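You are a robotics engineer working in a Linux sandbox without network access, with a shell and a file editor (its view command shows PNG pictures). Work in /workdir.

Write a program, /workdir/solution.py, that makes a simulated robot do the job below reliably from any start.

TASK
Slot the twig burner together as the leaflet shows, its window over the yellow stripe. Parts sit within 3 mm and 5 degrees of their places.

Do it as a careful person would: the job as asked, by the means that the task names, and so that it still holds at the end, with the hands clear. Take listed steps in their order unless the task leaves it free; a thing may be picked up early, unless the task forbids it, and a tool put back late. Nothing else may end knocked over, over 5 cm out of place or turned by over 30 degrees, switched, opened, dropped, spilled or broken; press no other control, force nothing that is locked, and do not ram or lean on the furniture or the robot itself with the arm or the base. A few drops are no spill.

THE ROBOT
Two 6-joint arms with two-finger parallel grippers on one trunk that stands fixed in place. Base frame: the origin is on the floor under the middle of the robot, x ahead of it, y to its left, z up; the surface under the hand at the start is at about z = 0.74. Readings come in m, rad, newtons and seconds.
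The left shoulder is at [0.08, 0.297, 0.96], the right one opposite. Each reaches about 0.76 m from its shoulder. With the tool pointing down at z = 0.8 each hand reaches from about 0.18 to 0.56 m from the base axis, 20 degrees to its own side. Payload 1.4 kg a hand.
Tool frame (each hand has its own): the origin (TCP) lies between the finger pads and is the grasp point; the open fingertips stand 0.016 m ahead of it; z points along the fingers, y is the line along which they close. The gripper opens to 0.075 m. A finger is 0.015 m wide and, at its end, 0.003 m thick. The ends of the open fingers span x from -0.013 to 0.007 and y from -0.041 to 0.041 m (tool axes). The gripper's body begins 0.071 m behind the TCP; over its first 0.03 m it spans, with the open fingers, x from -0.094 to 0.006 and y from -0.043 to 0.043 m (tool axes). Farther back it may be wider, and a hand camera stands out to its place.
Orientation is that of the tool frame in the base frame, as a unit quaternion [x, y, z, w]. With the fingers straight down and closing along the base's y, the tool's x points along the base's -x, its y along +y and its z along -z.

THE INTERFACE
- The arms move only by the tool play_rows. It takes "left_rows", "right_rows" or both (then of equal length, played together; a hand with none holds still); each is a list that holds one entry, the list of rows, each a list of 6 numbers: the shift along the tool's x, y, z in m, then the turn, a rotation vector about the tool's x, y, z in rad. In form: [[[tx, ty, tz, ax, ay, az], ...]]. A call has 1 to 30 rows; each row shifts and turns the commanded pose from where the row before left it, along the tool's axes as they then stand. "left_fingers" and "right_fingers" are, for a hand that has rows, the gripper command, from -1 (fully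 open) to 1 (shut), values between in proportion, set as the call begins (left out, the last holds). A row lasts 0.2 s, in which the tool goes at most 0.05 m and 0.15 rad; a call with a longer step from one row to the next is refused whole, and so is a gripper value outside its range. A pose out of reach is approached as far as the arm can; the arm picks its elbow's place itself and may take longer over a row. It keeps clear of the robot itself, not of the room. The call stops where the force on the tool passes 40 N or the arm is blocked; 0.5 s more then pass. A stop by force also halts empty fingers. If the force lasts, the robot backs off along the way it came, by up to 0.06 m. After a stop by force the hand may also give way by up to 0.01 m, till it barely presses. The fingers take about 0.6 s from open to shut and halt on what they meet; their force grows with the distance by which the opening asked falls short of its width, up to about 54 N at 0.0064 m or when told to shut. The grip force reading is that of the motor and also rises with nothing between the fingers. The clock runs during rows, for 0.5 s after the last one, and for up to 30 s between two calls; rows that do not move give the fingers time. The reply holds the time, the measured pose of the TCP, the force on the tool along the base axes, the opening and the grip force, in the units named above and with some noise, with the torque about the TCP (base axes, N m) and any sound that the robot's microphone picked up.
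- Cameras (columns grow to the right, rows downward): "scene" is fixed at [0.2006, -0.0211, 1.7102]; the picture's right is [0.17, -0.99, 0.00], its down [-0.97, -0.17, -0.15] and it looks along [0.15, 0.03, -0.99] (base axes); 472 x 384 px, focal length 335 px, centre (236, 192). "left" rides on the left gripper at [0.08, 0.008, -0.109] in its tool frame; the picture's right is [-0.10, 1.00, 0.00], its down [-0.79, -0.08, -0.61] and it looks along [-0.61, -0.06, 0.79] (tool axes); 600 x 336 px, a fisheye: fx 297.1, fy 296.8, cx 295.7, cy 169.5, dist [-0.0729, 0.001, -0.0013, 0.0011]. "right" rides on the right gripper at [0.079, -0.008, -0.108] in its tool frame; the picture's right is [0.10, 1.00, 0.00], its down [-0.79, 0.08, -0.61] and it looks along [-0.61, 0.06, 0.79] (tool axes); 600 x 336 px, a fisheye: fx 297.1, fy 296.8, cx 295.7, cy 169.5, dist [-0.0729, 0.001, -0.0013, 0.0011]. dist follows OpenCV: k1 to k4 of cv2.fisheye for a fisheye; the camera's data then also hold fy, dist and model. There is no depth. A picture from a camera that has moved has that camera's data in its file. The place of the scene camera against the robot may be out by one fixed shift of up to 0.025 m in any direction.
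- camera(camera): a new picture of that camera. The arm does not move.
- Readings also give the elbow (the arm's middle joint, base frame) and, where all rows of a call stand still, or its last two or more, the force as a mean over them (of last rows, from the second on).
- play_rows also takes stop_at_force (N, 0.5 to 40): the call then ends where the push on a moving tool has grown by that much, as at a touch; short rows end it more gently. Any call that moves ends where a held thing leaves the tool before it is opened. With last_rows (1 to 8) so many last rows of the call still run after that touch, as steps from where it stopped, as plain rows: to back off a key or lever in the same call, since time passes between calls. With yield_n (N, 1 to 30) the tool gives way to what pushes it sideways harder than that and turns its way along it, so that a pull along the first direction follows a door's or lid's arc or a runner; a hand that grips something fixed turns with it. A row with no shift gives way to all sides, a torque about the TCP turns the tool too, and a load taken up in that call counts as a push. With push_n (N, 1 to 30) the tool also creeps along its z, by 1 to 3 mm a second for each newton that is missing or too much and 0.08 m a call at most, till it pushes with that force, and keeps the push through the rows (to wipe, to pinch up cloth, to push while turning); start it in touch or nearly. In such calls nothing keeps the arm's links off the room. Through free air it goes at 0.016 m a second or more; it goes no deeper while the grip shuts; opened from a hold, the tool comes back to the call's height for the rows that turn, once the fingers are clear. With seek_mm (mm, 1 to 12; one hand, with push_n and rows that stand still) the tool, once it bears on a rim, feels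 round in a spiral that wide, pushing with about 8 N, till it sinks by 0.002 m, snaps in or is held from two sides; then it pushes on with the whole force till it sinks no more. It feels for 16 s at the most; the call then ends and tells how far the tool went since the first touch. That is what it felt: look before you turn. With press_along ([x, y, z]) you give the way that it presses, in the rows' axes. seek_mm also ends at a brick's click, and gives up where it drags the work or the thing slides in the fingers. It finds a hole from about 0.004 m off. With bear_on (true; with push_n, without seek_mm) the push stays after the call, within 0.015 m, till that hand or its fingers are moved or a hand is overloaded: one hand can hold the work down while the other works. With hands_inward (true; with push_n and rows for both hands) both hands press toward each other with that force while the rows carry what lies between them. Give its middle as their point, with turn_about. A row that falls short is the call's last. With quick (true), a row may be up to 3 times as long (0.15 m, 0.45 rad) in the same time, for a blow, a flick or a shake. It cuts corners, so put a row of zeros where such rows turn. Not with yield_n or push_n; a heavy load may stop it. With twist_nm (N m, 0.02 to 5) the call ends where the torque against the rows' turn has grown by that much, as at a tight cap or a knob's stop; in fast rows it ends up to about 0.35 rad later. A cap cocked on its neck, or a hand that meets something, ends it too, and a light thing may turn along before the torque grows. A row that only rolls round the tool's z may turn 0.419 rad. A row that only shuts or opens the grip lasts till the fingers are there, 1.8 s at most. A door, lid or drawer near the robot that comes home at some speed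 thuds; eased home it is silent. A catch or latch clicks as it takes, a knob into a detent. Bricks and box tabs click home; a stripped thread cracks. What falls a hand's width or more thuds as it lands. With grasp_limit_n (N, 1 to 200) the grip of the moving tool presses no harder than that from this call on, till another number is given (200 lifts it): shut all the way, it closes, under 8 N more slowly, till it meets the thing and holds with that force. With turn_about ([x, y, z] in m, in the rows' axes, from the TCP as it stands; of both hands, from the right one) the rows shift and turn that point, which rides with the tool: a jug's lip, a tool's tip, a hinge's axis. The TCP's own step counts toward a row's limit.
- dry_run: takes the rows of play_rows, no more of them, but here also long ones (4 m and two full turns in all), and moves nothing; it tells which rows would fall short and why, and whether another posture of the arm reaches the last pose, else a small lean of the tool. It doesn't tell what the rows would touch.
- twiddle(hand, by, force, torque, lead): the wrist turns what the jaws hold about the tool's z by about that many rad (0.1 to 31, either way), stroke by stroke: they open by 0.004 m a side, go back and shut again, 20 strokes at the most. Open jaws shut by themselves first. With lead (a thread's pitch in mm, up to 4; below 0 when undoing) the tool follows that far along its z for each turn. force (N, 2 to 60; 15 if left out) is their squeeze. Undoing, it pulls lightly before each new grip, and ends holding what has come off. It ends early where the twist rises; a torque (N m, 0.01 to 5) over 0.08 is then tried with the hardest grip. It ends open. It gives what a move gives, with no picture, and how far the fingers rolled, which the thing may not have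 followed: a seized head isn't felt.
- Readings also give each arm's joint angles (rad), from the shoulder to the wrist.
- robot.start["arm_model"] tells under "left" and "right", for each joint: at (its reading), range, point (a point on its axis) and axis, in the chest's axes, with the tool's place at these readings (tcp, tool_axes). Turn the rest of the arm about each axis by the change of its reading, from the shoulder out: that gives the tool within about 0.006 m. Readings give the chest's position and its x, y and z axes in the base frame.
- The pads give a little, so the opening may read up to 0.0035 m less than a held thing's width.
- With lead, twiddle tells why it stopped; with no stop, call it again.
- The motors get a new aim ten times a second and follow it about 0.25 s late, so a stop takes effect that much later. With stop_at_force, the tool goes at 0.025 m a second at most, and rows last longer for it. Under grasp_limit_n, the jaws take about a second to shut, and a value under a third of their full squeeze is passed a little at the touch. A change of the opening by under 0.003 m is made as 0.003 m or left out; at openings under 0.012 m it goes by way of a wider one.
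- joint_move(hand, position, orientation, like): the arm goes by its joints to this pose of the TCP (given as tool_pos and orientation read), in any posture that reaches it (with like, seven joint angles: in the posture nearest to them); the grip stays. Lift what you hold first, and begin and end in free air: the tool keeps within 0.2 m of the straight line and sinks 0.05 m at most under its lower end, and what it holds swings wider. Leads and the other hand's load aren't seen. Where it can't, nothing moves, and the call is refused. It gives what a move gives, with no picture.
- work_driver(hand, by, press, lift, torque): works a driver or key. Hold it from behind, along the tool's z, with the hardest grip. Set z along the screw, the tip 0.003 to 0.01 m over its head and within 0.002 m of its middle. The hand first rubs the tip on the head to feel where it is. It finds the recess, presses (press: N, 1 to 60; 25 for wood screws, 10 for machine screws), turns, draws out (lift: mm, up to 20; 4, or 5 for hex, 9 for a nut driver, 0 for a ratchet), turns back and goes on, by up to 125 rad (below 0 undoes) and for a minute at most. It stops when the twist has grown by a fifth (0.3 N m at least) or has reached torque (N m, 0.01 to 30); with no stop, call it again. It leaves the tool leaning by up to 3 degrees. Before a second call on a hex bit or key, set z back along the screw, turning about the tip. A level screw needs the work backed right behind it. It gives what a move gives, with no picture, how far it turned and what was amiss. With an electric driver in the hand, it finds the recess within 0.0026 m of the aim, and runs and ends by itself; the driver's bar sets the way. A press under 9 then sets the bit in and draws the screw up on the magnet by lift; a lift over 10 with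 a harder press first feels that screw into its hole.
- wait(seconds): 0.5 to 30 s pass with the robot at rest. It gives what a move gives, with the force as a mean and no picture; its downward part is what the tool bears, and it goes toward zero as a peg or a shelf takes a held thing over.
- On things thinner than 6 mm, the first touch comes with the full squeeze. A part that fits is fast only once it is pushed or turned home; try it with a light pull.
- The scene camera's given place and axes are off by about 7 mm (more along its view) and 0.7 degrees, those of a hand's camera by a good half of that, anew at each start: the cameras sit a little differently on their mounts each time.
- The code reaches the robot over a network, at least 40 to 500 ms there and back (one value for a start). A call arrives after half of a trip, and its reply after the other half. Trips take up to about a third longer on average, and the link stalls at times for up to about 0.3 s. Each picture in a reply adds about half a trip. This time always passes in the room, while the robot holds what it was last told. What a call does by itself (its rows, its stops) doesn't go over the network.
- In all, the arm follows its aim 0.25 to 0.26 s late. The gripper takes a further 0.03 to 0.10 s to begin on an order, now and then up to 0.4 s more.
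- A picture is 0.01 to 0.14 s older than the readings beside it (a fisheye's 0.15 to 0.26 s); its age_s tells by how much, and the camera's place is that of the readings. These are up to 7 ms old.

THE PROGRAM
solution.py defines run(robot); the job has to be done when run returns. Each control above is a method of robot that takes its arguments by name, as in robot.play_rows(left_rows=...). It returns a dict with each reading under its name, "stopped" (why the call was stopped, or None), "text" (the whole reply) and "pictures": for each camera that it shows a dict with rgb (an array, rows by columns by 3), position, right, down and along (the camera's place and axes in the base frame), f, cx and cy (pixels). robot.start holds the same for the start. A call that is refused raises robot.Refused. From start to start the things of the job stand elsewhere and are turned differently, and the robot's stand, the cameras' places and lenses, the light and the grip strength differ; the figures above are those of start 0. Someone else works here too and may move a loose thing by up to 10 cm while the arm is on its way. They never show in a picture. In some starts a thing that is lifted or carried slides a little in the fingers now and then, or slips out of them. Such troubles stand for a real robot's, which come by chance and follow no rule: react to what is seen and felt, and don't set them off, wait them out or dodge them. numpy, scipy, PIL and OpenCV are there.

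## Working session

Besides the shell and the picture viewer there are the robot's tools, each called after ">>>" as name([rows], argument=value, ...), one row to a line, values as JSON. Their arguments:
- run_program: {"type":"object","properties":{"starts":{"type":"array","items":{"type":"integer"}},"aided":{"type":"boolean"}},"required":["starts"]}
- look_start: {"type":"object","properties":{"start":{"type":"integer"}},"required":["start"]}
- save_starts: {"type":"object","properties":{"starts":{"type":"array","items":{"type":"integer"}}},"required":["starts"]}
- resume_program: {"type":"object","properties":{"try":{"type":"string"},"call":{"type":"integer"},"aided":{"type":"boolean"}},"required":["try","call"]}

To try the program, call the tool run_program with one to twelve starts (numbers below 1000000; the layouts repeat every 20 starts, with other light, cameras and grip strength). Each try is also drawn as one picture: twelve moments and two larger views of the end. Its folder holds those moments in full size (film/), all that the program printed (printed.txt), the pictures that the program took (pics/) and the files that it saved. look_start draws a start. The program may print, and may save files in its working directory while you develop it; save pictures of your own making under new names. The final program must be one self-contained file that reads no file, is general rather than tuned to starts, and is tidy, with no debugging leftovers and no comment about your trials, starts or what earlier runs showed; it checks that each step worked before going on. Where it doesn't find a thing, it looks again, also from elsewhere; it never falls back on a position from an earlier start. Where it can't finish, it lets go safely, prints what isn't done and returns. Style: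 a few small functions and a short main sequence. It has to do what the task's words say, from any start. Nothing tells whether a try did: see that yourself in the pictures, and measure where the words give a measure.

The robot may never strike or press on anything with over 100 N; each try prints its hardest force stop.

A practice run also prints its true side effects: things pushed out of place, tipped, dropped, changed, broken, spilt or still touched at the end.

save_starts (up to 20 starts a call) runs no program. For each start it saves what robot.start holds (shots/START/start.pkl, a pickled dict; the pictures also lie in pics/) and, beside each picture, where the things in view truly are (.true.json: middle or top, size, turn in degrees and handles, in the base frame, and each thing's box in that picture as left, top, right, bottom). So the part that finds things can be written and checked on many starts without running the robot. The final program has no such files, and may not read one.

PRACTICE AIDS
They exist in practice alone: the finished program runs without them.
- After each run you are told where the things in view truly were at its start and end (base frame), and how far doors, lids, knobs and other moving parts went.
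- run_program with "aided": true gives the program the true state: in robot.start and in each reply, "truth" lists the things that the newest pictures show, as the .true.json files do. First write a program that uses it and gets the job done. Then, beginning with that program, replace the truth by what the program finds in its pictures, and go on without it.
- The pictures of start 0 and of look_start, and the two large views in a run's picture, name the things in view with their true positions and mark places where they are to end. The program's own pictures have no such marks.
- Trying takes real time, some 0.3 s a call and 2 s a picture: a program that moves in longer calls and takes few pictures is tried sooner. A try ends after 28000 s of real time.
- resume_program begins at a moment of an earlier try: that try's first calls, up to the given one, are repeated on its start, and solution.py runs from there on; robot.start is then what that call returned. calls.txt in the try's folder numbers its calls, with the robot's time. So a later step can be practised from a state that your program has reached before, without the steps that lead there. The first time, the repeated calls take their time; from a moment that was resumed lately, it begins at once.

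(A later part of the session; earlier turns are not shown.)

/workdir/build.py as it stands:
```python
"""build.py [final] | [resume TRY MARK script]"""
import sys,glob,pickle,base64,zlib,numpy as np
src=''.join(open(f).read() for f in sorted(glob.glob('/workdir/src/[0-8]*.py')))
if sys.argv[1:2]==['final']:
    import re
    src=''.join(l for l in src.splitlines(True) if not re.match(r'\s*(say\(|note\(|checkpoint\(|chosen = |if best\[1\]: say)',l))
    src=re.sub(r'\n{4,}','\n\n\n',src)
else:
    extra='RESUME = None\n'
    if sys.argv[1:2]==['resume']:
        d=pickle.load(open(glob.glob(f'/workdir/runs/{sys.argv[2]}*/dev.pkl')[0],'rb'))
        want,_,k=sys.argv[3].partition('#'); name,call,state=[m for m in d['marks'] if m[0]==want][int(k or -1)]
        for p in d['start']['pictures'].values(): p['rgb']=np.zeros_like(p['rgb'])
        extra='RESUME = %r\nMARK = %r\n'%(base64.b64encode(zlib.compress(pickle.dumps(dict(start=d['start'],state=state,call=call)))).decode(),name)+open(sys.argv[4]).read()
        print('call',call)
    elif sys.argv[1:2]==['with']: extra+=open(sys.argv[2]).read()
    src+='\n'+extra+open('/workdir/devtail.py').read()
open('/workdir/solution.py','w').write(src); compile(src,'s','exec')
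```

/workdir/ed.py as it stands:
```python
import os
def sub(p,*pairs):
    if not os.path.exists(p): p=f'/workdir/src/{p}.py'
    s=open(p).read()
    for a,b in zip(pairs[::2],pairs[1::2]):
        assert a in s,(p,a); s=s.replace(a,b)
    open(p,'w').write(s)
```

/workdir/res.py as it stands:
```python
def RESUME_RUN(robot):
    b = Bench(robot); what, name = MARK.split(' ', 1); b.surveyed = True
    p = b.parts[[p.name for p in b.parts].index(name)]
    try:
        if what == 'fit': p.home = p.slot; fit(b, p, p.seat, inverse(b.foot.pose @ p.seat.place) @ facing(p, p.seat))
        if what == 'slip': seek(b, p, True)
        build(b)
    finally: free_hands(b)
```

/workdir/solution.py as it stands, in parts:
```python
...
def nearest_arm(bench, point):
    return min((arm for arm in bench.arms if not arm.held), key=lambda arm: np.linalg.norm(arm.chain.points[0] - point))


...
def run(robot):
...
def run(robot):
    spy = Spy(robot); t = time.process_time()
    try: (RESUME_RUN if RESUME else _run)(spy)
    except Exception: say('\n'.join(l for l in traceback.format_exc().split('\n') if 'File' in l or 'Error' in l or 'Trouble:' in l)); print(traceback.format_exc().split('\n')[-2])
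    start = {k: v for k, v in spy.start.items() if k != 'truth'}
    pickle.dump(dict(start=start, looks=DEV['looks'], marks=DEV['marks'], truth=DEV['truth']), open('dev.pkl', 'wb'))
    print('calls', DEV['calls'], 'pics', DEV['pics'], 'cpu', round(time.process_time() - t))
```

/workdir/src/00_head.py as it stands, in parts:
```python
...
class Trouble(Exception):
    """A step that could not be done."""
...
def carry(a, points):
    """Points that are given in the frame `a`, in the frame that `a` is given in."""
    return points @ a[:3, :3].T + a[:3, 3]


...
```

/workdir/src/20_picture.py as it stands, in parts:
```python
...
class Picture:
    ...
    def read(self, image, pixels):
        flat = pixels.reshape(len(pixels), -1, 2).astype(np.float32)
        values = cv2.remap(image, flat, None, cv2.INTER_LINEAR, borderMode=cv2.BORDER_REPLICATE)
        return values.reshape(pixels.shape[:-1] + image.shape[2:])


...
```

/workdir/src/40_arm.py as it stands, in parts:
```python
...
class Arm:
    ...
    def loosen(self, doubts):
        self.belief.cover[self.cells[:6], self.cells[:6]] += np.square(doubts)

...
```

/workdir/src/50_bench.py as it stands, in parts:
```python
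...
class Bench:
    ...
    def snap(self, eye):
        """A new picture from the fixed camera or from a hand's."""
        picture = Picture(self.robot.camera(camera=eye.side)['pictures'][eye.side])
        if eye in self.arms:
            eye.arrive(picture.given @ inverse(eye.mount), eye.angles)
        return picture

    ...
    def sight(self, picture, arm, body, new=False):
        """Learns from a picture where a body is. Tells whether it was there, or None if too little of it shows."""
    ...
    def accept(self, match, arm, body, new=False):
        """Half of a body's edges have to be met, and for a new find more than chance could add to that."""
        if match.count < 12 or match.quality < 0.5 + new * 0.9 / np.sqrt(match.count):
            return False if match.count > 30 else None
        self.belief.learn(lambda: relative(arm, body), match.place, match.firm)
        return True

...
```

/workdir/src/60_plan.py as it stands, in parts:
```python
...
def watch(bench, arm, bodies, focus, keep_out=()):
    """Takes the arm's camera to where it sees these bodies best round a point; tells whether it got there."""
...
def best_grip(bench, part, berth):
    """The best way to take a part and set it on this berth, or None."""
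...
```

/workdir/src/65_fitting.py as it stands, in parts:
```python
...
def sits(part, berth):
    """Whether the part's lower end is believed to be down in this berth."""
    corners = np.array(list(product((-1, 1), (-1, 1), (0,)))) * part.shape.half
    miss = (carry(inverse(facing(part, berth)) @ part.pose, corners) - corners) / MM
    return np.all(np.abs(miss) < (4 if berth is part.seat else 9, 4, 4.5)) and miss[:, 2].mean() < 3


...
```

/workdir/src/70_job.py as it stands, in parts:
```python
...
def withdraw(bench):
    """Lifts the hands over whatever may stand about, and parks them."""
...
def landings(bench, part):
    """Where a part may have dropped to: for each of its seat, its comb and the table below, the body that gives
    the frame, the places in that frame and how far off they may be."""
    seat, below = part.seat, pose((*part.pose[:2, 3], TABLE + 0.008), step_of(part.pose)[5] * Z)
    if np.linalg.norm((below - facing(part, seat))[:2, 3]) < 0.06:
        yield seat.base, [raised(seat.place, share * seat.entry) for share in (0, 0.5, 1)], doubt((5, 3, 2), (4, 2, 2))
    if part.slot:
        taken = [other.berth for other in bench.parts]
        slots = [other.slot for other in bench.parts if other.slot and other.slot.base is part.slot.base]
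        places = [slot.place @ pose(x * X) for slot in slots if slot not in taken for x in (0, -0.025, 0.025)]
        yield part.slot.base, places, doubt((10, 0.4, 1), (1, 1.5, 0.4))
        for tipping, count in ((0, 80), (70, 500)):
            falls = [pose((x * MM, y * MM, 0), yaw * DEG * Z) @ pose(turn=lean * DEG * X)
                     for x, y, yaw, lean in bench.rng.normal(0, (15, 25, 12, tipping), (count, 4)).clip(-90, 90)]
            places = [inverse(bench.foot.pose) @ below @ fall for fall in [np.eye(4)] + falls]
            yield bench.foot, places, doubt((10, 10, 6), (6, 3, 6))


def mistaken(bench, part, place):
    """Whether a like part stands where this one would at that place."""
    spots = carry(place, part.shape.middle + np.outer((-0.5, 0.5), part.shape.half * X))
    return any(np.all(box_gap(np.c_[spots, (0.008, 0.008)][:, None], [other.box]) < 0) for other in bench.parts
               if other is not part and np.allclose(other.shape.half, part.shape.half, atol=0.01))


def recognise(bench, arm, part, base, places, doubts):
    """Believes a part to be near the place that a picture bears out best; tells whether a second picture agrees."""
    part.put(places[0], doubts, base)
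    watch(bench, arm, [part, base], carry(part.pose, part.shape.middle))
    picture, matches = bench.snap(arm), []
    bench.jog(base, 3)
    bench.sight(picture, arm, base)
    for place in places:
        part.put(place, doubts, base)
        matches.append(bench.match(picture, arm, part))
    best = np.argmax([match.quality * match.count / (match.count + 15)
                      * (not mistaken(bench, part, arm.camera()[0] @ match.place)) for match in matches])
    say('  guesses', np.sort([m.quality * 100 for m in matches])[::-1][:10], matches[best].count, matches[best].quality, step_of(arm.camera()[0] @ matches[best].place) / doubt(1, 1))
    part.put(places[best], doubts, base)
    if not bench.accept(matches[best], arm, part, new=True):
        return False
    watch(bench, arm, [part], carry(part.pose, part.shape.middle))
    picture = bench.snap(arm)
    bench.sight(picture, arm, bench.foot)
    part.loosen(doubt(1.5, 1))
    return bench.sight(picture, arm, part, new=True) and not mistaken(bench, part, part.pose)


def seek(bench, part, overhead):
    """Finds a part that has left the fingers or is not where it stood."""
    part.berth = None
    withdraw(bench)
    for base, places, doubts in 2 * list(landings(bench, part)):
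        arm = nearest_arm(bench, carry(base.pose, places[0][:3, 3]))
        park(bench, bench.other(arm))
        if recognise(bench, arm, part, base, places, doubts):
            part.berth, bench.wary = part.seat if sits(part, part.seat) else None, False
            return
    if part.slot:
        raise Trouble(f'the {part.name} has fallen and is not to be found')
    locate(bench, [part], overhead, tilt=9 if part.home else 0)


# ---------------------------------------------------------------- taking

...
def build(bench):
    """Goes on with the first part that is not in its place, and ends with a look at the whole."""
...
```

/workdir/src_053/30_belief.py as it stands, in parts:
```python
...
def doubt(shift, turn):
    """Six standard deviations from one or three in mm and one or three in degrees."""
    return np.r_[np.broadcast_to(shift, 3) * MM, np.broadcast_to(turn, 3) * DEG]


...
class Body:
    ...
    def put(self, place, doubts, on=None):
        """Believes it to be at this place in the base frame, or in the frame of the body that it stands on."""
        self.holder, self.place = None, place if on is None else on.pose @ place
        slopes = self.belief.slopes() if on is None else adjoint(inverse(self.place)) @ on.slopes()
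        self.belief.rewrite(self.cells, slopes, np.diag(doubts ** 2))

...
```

View /workdir/view/a.png

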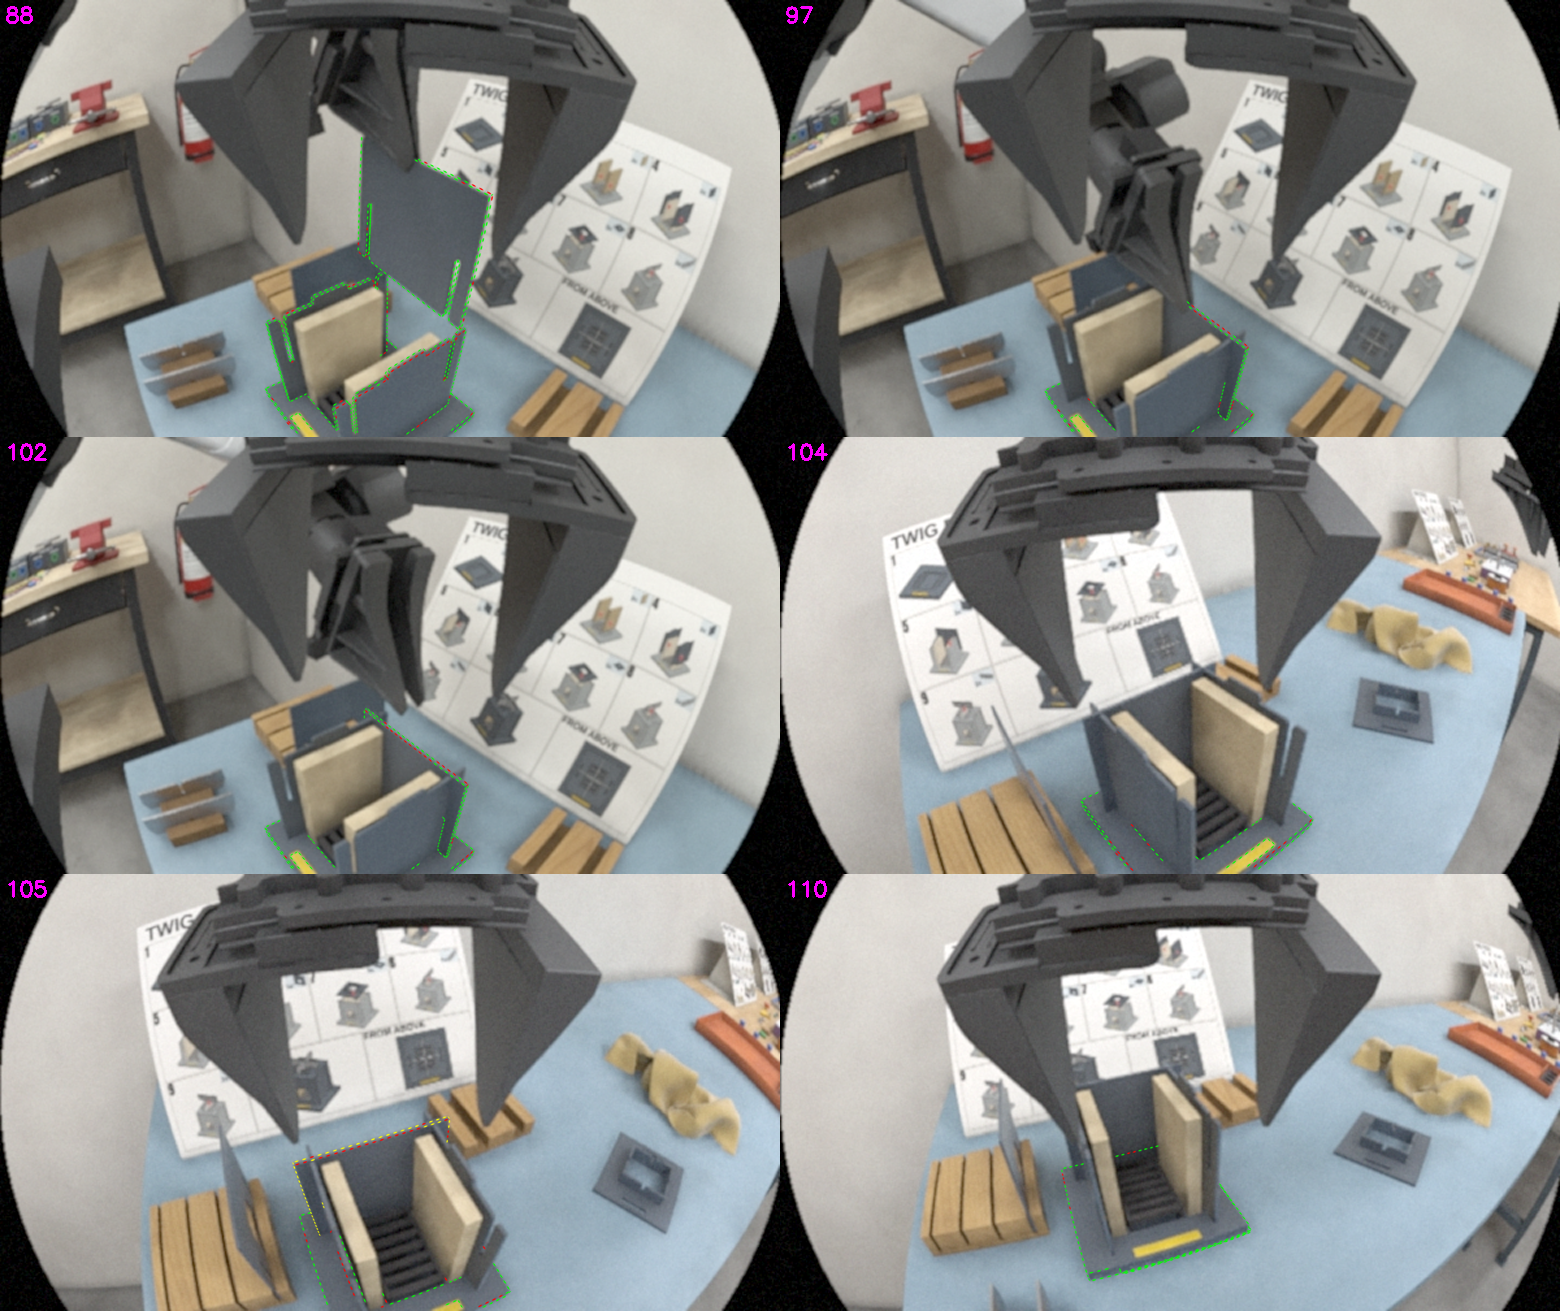

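```bash
cd /workdir && PYTHONPATH=. python3 - <<'E'
from ed import sub
sub('70_job','''    if not bench.accept(matches[best], arm, part, new=True):
        return False
    watch(bench, arm, [part], carry(part.pose, part.shape.middle))
    picture = bench.snap(arm)
    bench.sight(picture, arm, bench.foot)
    part.loosen(doubt(1.5, 1))
    return bench.sight(picture, arm, part, new=True) and not mistaken(bench, part, part.pose)
''','''    return bench.accept(matches[best], arm, part, new=True) and any(borne_out(bench, arm, part) for _ in range(2))
''','''def recognise(''','''def borne_out(bench, arm, part):
    """Whether a picture from another place shows a part where it has just been found."""
    watch(bench, arm, [part], carry(part.pose, part.shape.middle))
    picture = bench.snap(arm)
    bench.sight(picture, arm, bench.foot)
    part.loosen(doubt(1.5, 1))
    return bench.sight(picture, arm, part, new=True) and not mistaken(bench, part, part.pose)


def recognise(''',
'''    part.berth = None
    withdraw(bench)
    for base''','''    part.berth, last = None, part.pose
    withdraw(bench)
    for base''',
'''        if recognise(bench, arm, part, base, places, doubts):
            part.berth, bench.wary = part.seat if sits(part, part.seat) else None, False
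            return
    if part.slot:
        raise Trouble(f'the {part.name} has fallen and is not to be found')
''','''        if recognise(bench, arm, part, base, places, doubts):
            part.berth, bench.wary = part.seat if sits(part, part.seat) else None, False
            if part.done or best_grip(bench, part, part.seat):
                return
            bench.wary = True
    part.put(last, doubt(3, 2))
    if part.slot:
        raise Trouble(f'the {part.name} has fallen and is not found where it could be taken up')
''','[:2, 3]) < 0.06:','[:2, 3]) < 0.08:')
E
for s in 186 187 191 192; do echo == $s; grep -E "mark fit|> missed|> tried|^ +\[|\* " runs/054_start$s/log.txt | awk '/mark fit/{buf=$0; m=0; next} {buf=buf"\n"$0} /missed/{print buf; buf=""}' | cut -c1-150; done
```

```text
== 186
== mark fit flue top call 434
  > missed off [ 1.7  3.4 22.2] [0.1 0.4 0.2] sd [0.9 0.9 1. ] [0.2 0.2 0.3] F [-0.5 -0.4 -5.1] w 0.0559 lag [ -6.   -5.7 -13.3] tcp in part [-1.4 -0.
== 187
== mark fit left side plate call 229
     [-3.  -3.  -3.5  5.   4. ] [-3.6 -3.6  2.4]
     [-3.  -3.  -3.9  5.   4.   0.   6. ] [-4.7 -1.4  0.8]
     [-3.  -3.  -4.3  5.   4.   0.  12. ] [-4.2  3.5  0.9]
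     [-3.  -3.  -4.7  5.   4.   0.  18. ] [-4.4  9.1  1. ]
  > missed off [ 7.7  8.1 35.3] [-0.6 -1.  -0.1] sd [1.4 0.4 0.8] [0.1 0.5 0.2] F [-1.1  0.8 -4. ] w 0.0027 lag [ -6.5   4.2 -10.9] tcp in part [ -0.3
== 191
== mark fit right liner call 178
     [-3.  -3.  -3.5  5.   4. ] [-4.6 -4.2  2. ]
     [-3.  -3.  -3.9  5.   4.   0.   6. ] [-5.2 -1.4  0.4]
     [-3.  -3.  -4.3  5.   4.   0.  12. ] [-5.4  5.3  0.2]
     [-3  0 -9  5  4  0  3] [-5.3  3.5 -0.8]
  > missed off [11.1 -1.1 32.4] [ 0.7 -0.8 -0.6] sd [1.  0.3 0.7] [0.1 0.4 0.2] F [-0.6 -1.2 -3. ] w 0.0127 lag [ -3.1  -3.7 -10.2] tcp in part [ -1.6
== mark fit right side plate call 240
     [-3.  -3.  -3.5  5.   4. ] [-4.9 -2.8  0.9]
     [-3.  -3.  -3.9  5.   4.   0.   6. ] [-4.2 -1.4  0.6]
     [-3.  -3.  -4.3  5.   4.   0.  12. ] [-4.2 -0.8  0.6]
     [-3.  -3.  -4.7  5.   4.   0.  18. ] [-3.3  0.7  0.4]
     [-3.  -3.  -5.1  5.   4.   0.  24. ] [-2.4  2.2  0.2]
     [-3.  -3.  -5.5  5.   4.   0.  30. ] [-1.8  5.5 -3.3]
     [-3  0 -9  5  4  0  3] [-3.8  1.8 -3.4]
     [ 0.   0.  -8.   5.   4.  13.5  4. ] [-2.   3.3 -3.3]
     [ 0.  0. -8.  5.  4. 18.  4.] [ 0.2  3.2 -2.8]
     [  0.   0. -16.] [-0.3  2.6 -1. ]
  > missed off [ 1.2 -1.3 25.2] [ 0.4 -0.2 -0.6] sd [1.3 0.3 0.7] [0.1 0.5 0.2] F [-1.6  0.2 -3.9] w 0.0028 lag [ -6.    2.7 -10. ] tcp in part [ -0.2
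== mark fit left side plate call 313
  > missed off [ 5.2 -3.4 28.4] [-0.3 -0.1 -0.3] sd [1.4 0.2 0.7] [0.1 0.5 0.2] F [-0.9  0.1 -3.3] w 0.0024 lag [-7.2  3.3 -9. ] tcp in part [  0.7  -
== mark fit flue top call 525
  > missed off [-1.9 -1.  24.2] [ 0. -0.  0.] sd [0.8 0.8 0.8] [0.2 0.2 0.2] F [ 0.3  0.6 -5.3] w 0.0558 lag [ -2.2   6.5 -13.4] tcp in part [ 0.6 -0.
== 192
== mark fit right liner call 147
     [-3.  -3.  -3.5  5.   4. ] [-5.6 -4.3  1.8]
     [-3.  -3.  -3.9  5.   4.   0.   6. ] [-5.5 -1.6 -0.3]
     [-3.  -3.  -4.3  5.   4.   0.  12. ] [-5.6  3.5 -0.8]
     [-3  0 -9  5  4  0  3] [-5.9  2.1 -1. ]
  > missed off [ 9.7  1.4 35.5] [ 0.7 -0.9  0.1] sd [0.9 0.2 0.7] [0.1 0.4 0.2] F [-4.1 -3.4 -4.3] w 0.0127 lag [-2.5 -3.8 -8.6] tcp in part [ -0.1  -
```

```bash
cd /workdir && PYTHONPATH=. python3 - <<'E'
from ed import sub
sub('/workdir/build.py','''        want,_,k=sys.argv[3].partition('#'); name,call,state=[m for m in d['marks'] if m[0]==want][int(k or -1)]
''','''        want,_,k=sys.argv[3].partition('#')
        if '@' in want: name,k=want.split('@'); call,state=d['looks'][int(k)]['call'],d['looks'][int(k)]['state']
        else: name,call,state=[m for m in d['marks'] if m[0]==want][int(k or -1)]
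''')
E
python3 build.py resume 054_start190 'slip plain plate@104' res.py
```

```text
call 358
```

>>> resume_program(try="054_start190", call=358)

```text
start 190: the program ran to its end; ended at 958 s after 244 calls; force stops 0; side effects: none; picture: runs/055_start190/film.png
truly, at the start (base frame, m): side plate middle [0.525, 0.3, 0.808], turned 2.0 degrees; side plate middle [0.527, 0.264, 0.808], turned 2.0 degrees; plain plate middle [0.528, 0.228, 0.801], turned 2.0 degrees; window plate middle [0.53, 0.192, 0.801], turned 2.0 degrees; fire grate middle [0.596, -0.19, 0.752], turned -113.0 degrees; firebrick liner middle [0.609, -0.053, 0.803], turned -88.0 degrees; firebrick liner middle [0.611, -0.105, 0.803], turned -88.0 degrees; flue top middle [0.43, -0.228, 0.75], turned 116.0 degrees; lower pot bar middle [0.332, 0.232, 0.762], turned -4.0 degrees; upper pot bar middle [0.329, 0.192, 0.762], turned -4.0 degrees; blanket middle [0.519, -0.427, 0.763], its own corners [[0.383, -0.424, 0.741], [0.489, -0.472, 0.741], [0.588, -0.38, 0.745], [0.546, -0.512, 0.741]], 21% lying open; bar comb middle [0.331, 0.212, 0.749], turned -94.0 degrees; plate comb middle [0.527, 0.246, 0.756], turned -88.0 degrees; burner foot plate middle [0.475, 0.075, 0.746], turned -90.0 degrees
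truly, at the end (base frame, m): side plate middle [0.476, 0.027, 0.807], turned 1.0 degrees; side plate middle [0.475, 0.123, 0.807], turned 0.0 degrees; plain plate middle [0.523, 0.075, 0.807], turned -89.0 degrees; window plate middle [0.427, 0.075, 0.807], turned -89.0 degrees; fire grate middle [0.475, 0.076, 0.756], turned -90.0 degrees; firebrick liner middle [0.476, 0.112, 0.801], turned -90.0 degrees; flue top middle [0.475, 0.075, 0.872], turned 90.0 degrees; lower pot bar middle [0.475, 0.075, 0.885], turned 0.0 degrees; upper pot bar middle [0.475, 0.076, 0.885], turned -90.0 degrees; bar comb middle [0.33, 0.213, 0.749], turned -94.0 degrees; blanket middle [0.519, -0.427, 0.763], its own corners [[0.383, -0.424, 0.741], [0.489, -0.472, 0.741], [0.588, -0.38, 0.745], [0.546, -0.512, 0.741]], 21% lying open; plate comb middle [0.527, 0.247, 0.756], turned -88.0 degrees
calls 602 pics 69 cpu 23
```

```bash
cd /workdir && grep -v '^$' runs/055_start190/log.txt | grep -v -E "^ +(lower|steer)" | cut -c1-200 | head -9; grep -E "> (left|inspected|missed)|\* " runs/055_start190/log.txt | cut -c1-90; echo; grep -h -E "> (left|inspected) " runs/0{45,46,47,51,54}_*/log.txt | python3 -c "
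import sys,re,numpy as np
for tag in ('left','inspected'):
    pass
L=sys.stdin.read().split('\n'); np.set_printoptions(precision=1,suppress=True)
for tag in ('left','inspected'):
    A=np.array([[float(v) for v in re.findall(r'off \[(.*?)\]',l)[0].split()] for l in L if '> '+tag in l]); A=A[np.abs(A).max(1)<8]
    print(tag,len(A),'sd',A.std(0),'top z',np.sort(A[:,2])[-12:],'top x',np.sort(abs(A[:,0]))[-8:],'top y',np.sort(abs(A[:,1]))[-8:])
"
```

```text
look 0 l | foot plate ok n99 q0.74 d1.3/0.2 
  guesses [60.  39.5 32.3] 97 0.6003390925073913 [532.3  76.5 753.4  -1.3   0.1  90.1]
look 1 l | foot plate ok n67 q0.64 d1.3/0.1 | plain plate ok n78 q0.61 d1.1/0.3 
== mark pick window plate call 363
  grip left (0, 30, 0, 0, 0.0, 0.0)
look 2 l | foot plate ok n32 q0.76 d0.4/0.0 | plate comb ok n13 q0.86 d1.4/0.1 | window plate ok n119 q0.74 d0.4/0.1 
  grip left (0, 30, 0, 0, 0.0, 0.0)
look 3 l | foot plate ok n12 q0.83 d0.6/0.1 | plate comb ok n132 q0.82 d0.5/0.2 | window plate ok n106 q0.72 d0.5/0.2 
look 4 l | foot plate ok n15 q0.82 d0.4/0.0 | plate comb ok n146 q0.84 d0.1/0.0 | window plate ok n86 q0.71 d0.6/0.2 
  * slip window plate [549.  192.4 806.2]
  > left off [0.3 0.9 0.3] [ 0.4 -0.1  0.4] sd [0.6 0.6 0.3] [0.2 0.2 0.3] F [-1.   0.2 -0
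  > left off [0.1 0.3 0.4] [ 0.1 -0.3  0.3] sd [0.6 0.7 0.4] [0.2 0.2 0.3] F [1.4 2.4 0.7]
  > left off [ 0.9  0.1 -0.5] [-1.2 -0.4  0.1] sd [0.6 0.8 0.6] [0.4 0.4 0.3] F [-0.6  0.9
  > left off [-0.2  0.3 -0.6] [ 0.3 -0.1  0.2] sd [0.7 0.6 0.5] [0.5 0.4 0.4] F [-0.5  0.3
  > inspected off [ 0.4  0.3 -0.3] [ 0.  -0.1  0.5] sd [0.6 0.4 0.7] [0.2 0.3 0.2] F [ 1.1
  > inspected off [ 0.4 -0.  -0.1] [-0.3 -0.1 -0. ] sd [0.5 0.8 1. ] [0.5 0.4 0.5] F [ 1.1
  > inspected off [ 0.5 -0.7  0.2] [ 0.5 -0.1  0.1] sd [0.4 0.8 0.8] [0.6 0.3 0.5] F [ 1.1
  > inspected off [-1.  -0.2  0.1] [-0.   0.2  0.1] sd [0.4 0.4 0.6] [0.3 0.2 0.3] F [ 1.1
  > inspected off [-0.3 -0.1  0. ] [ 0.4 -0.4  0.1] sd [0.4 0.3 0.4] [0.2 0.2 0.2] F [ 1.1
  > inspected off [-0.3  0.4 -0.2] [ 0.1 -0.   0.1] sd [0.5 0.5 0.5] [0.6 0.3 0.3] F [ 1.1
  > inspected off [ 0.1 -0.1 -0.3] [-0.4  0.1  0.1] sd [0.5 0.5 0.5] [0.7 0.4 0.4] F [ 1.1

left 564 sd [0.7 0.6 0.4] top z [1.  1.1 1.1 1.1 1.1 1.2 1.2 1.2 1.4 1.5 1.7 3.1] top x [2.1 2.1 2.1 2.1 2.6 2.7 2.9 3.4] top y [1.5 1.6 1.6 1.6 1.7 1.8 1.8 2.1]
inspected 410 sd [0.5 0.4 0.3] top z [0.6 0.6 0.6 0.6 0.6 0.6 0.7 0.7 0.7 0.8 0.9 1.5] top x [1.1 1.1 1.2 1.2 1.3 1.4 1.5 1.6] top y [1.  1.  1.  1.1 1.1 1.4 1.5 2.8]
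```

```bash
cd /workdir && PYTHONPATH=. python3 - <<'E'
from ed import sub
sub('70_job','''def run(robot):
''','''def run(robot):
    """Finds the things and builds the burner; after a setback, frees the hands, looks again and goes on."""
''','''def nearest_arm(bench, point):
''','''def nearest_arm(bench, point):
    """The free arm whose shoulder is nearest to a point."""
''')
E
python3 build.py final; python3 lint.py; grep -n -i -E "say|note\(|checkpoint|detail|chosen|open\(|pickle|truth|trial|start [0-9]|debug" solution.py; awk 'length>120 {print FNR": "$0}' solution.py; wc -l solution.py; cp solution.py final_a.py; cp -r src src_056; sed -n '/^def mistaken/,/^# -* taking/p;/^def assemble/,$p' solution.py
```

```text
unused globals ['run']
unread attrs set()
no doc ['inverse', 'raised', 'stepped', 'unit', 'rectangle', 'block', 'sheet', 'foot_shape', 'grate_shape', 'flue_shape', 'comb_shape']
1825 solution.py
def mistaken(bench, part, place):
    """Whether a like part stands where this one would at that place."""
    spots = carry(place, part.shape.middle + np.outer((-0.5, 0.5), part.shape.half * X))
    return any(np.all(box_gap(np.c_[spots, (0.008, 0.008)][:, None], [other.box]) < 0) for other in bench.parts
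               if other is not part and np.allclose(other.shape.half, part.shape.half, atol=0.01))


def borne_out(bench, arm, part):
    """Whether a picture from another place shows a part where it has just been found."""
    watch(bench, arm, [part], carry(part.pose, part.shape.middle))
    picture = bench.snap(arm)
    bench.sight(picture, arm, bench.foot)
    part.loosen(doubt(1.5, 1))
    return bench.sight(picture, arm, part, new=True) and not mistaken(bench, part, part.pose)


def recognise(bench, arm, part, base, places, doubts):
    """Believes a part to be near the place that a picture bears out best; tells whether a second picture agrees."""
    part.put(places[0], doubts, base)
    watch(bench, arm, [part, base], carry(part.pose, part.shape.middle))
    picture, matches = bench.snap(arm), []
    bench.jog(base, 3)
    bench.sight(picture, arm, base)
    for place in places:
        part.put(place, doubts, base)
        matches.append(bench.match(picture, arm, part))
    best = np.argmax([match.quality * match.count / (match.count + 15)
                      * (not mistaken(bench, part, arm.camera()[0] @ match.place)) for match in matches])
    part.put(places[best], doubts, base)
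    return bench.accept(matches[best], arm, part, new=True) and any(borne_out(bench, arm, part) for _ in range(2))


def seek(bench, part, overhead):
    """Finds a part that has left the fingers or is not where it stood."""
    part.berth, last = None, part.pose
    withdraw(bench)
    for base, places, doubts in 2 * list(landings(bench, part)):
        arm = nearest_arm(bench, carry(base.pose, places[0][:3, 3]))
        park(bench, bench.other(arm))
        if recognise(bench, arm, part, base, places, doubts):
            part.berth, bench.wary = part.seat if sits(part, part.seat) else None, False
            if part.done or best_grip(bench, part, part.seat):
                return
            bench.wary = True
    part.put(last, doubt(3, 2))
    if part.slot:
        raise Trouble(f'the {part.name} has fallen and is not found where it could be taken up')
    locate(bench, [part], overhead, tilt=9 if part.home else 0)


# ---------------------------------------------------------------- taking
def assemble(bench, part):
    """Takes a part to its place; where it is not found, slips from the fingers or stays askew, looks for it again."""
    for turn in range(7):
        try:
            grip = take(bench, part)
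            if grip:
                fit(bench, part, part.seat, grip.flip)
        except Slip:
            let_go(part.holder)
        if part.berth and not part.done and turn % 3 < 2:
            locate(bench, [part.berth.base], overhead=turn % 3 == 0)
        elif not part.done:
            seek(bench, part, overhead=turn % 2 == 0)
        if part.done:
            return
    raise Trouble(f'the {part.name} could not be taken to its place')


def set_aside(bench, arm):
    """Lowers the held part onto the freest spot of the table before the arm."""
    spots = np.array([[(x, y * arm.sign, TABLE + 0.03, 0)]
                      for x, y in product(np.arange(0.28, 0.47, 0.03), np.arange(-0.1, 0.21, 0.03))])
    spot = spots[box_gap(spots, [body.box for body in bench.bodies if not body.holder]).argmax(), 0, :3]
    go(bench, arm, pose(spot - arm.held.pose[:3, 3]) @ arm.tool)
    arm.glide(raised(arm.tool, -0.035), stop_at_force=10)


def free_hands(bench):
    """Puts back what is held and parks the hands."""
    for arm in bench.arms:
        for put_down in (lambda: fit(bench, arm.held, arm.held.home), lambda: set_aside(bench, arm)):
            bench.wary = not bench.surveyed
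            with suppress(Trouble, Slip, bench.robot.Refused):
                if arm.held:
                    put_down()
        if arm.held:
            let_go(arm)
    with suppress(Trouble, bench.robot.Refused):
        withdraw(bench)
    bench.wary = False


def build(bench):
    """Goes on with the first part that is not in its place, and ends with a look at the whole."""
    for _ in range(2 * len(bench.parts)):
        part = next((part for part in bench.parts if not part.done), None)
        if part is None:
            return
        later = bench.parts[bench.parts.index(part):]
        if any(other.done for other in later if other not in bench.liners + bench.sides):
            raise Trouble(f'the {part.name} has left its place under other parts')
        if part in (bench.ends[0], bench.flue):
            right_liners(bench)
        assemble(bench, part)
        if bench.parts[-1].done:
            inspect(bench)


def run(robot):
    """Finds the things and builds the burner; after a setback, frees the hands, looks again and goes on."""
    bench = Bench(robot)
    for _ in range(4):
        try:
            inspect(bench) if bench.surveyed else survey(bench)
            build(bench)
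            break
        except (Trouble, robot.Refused, np.linalg.LinAlgError) as trouble:
            print(f'Setback: {trouble}.')
        finally:
            free_hands(bench)
    for part in bench.parts:
        if not part.done:
            print(f'Not done: the {part.name} is not in its place.')
```

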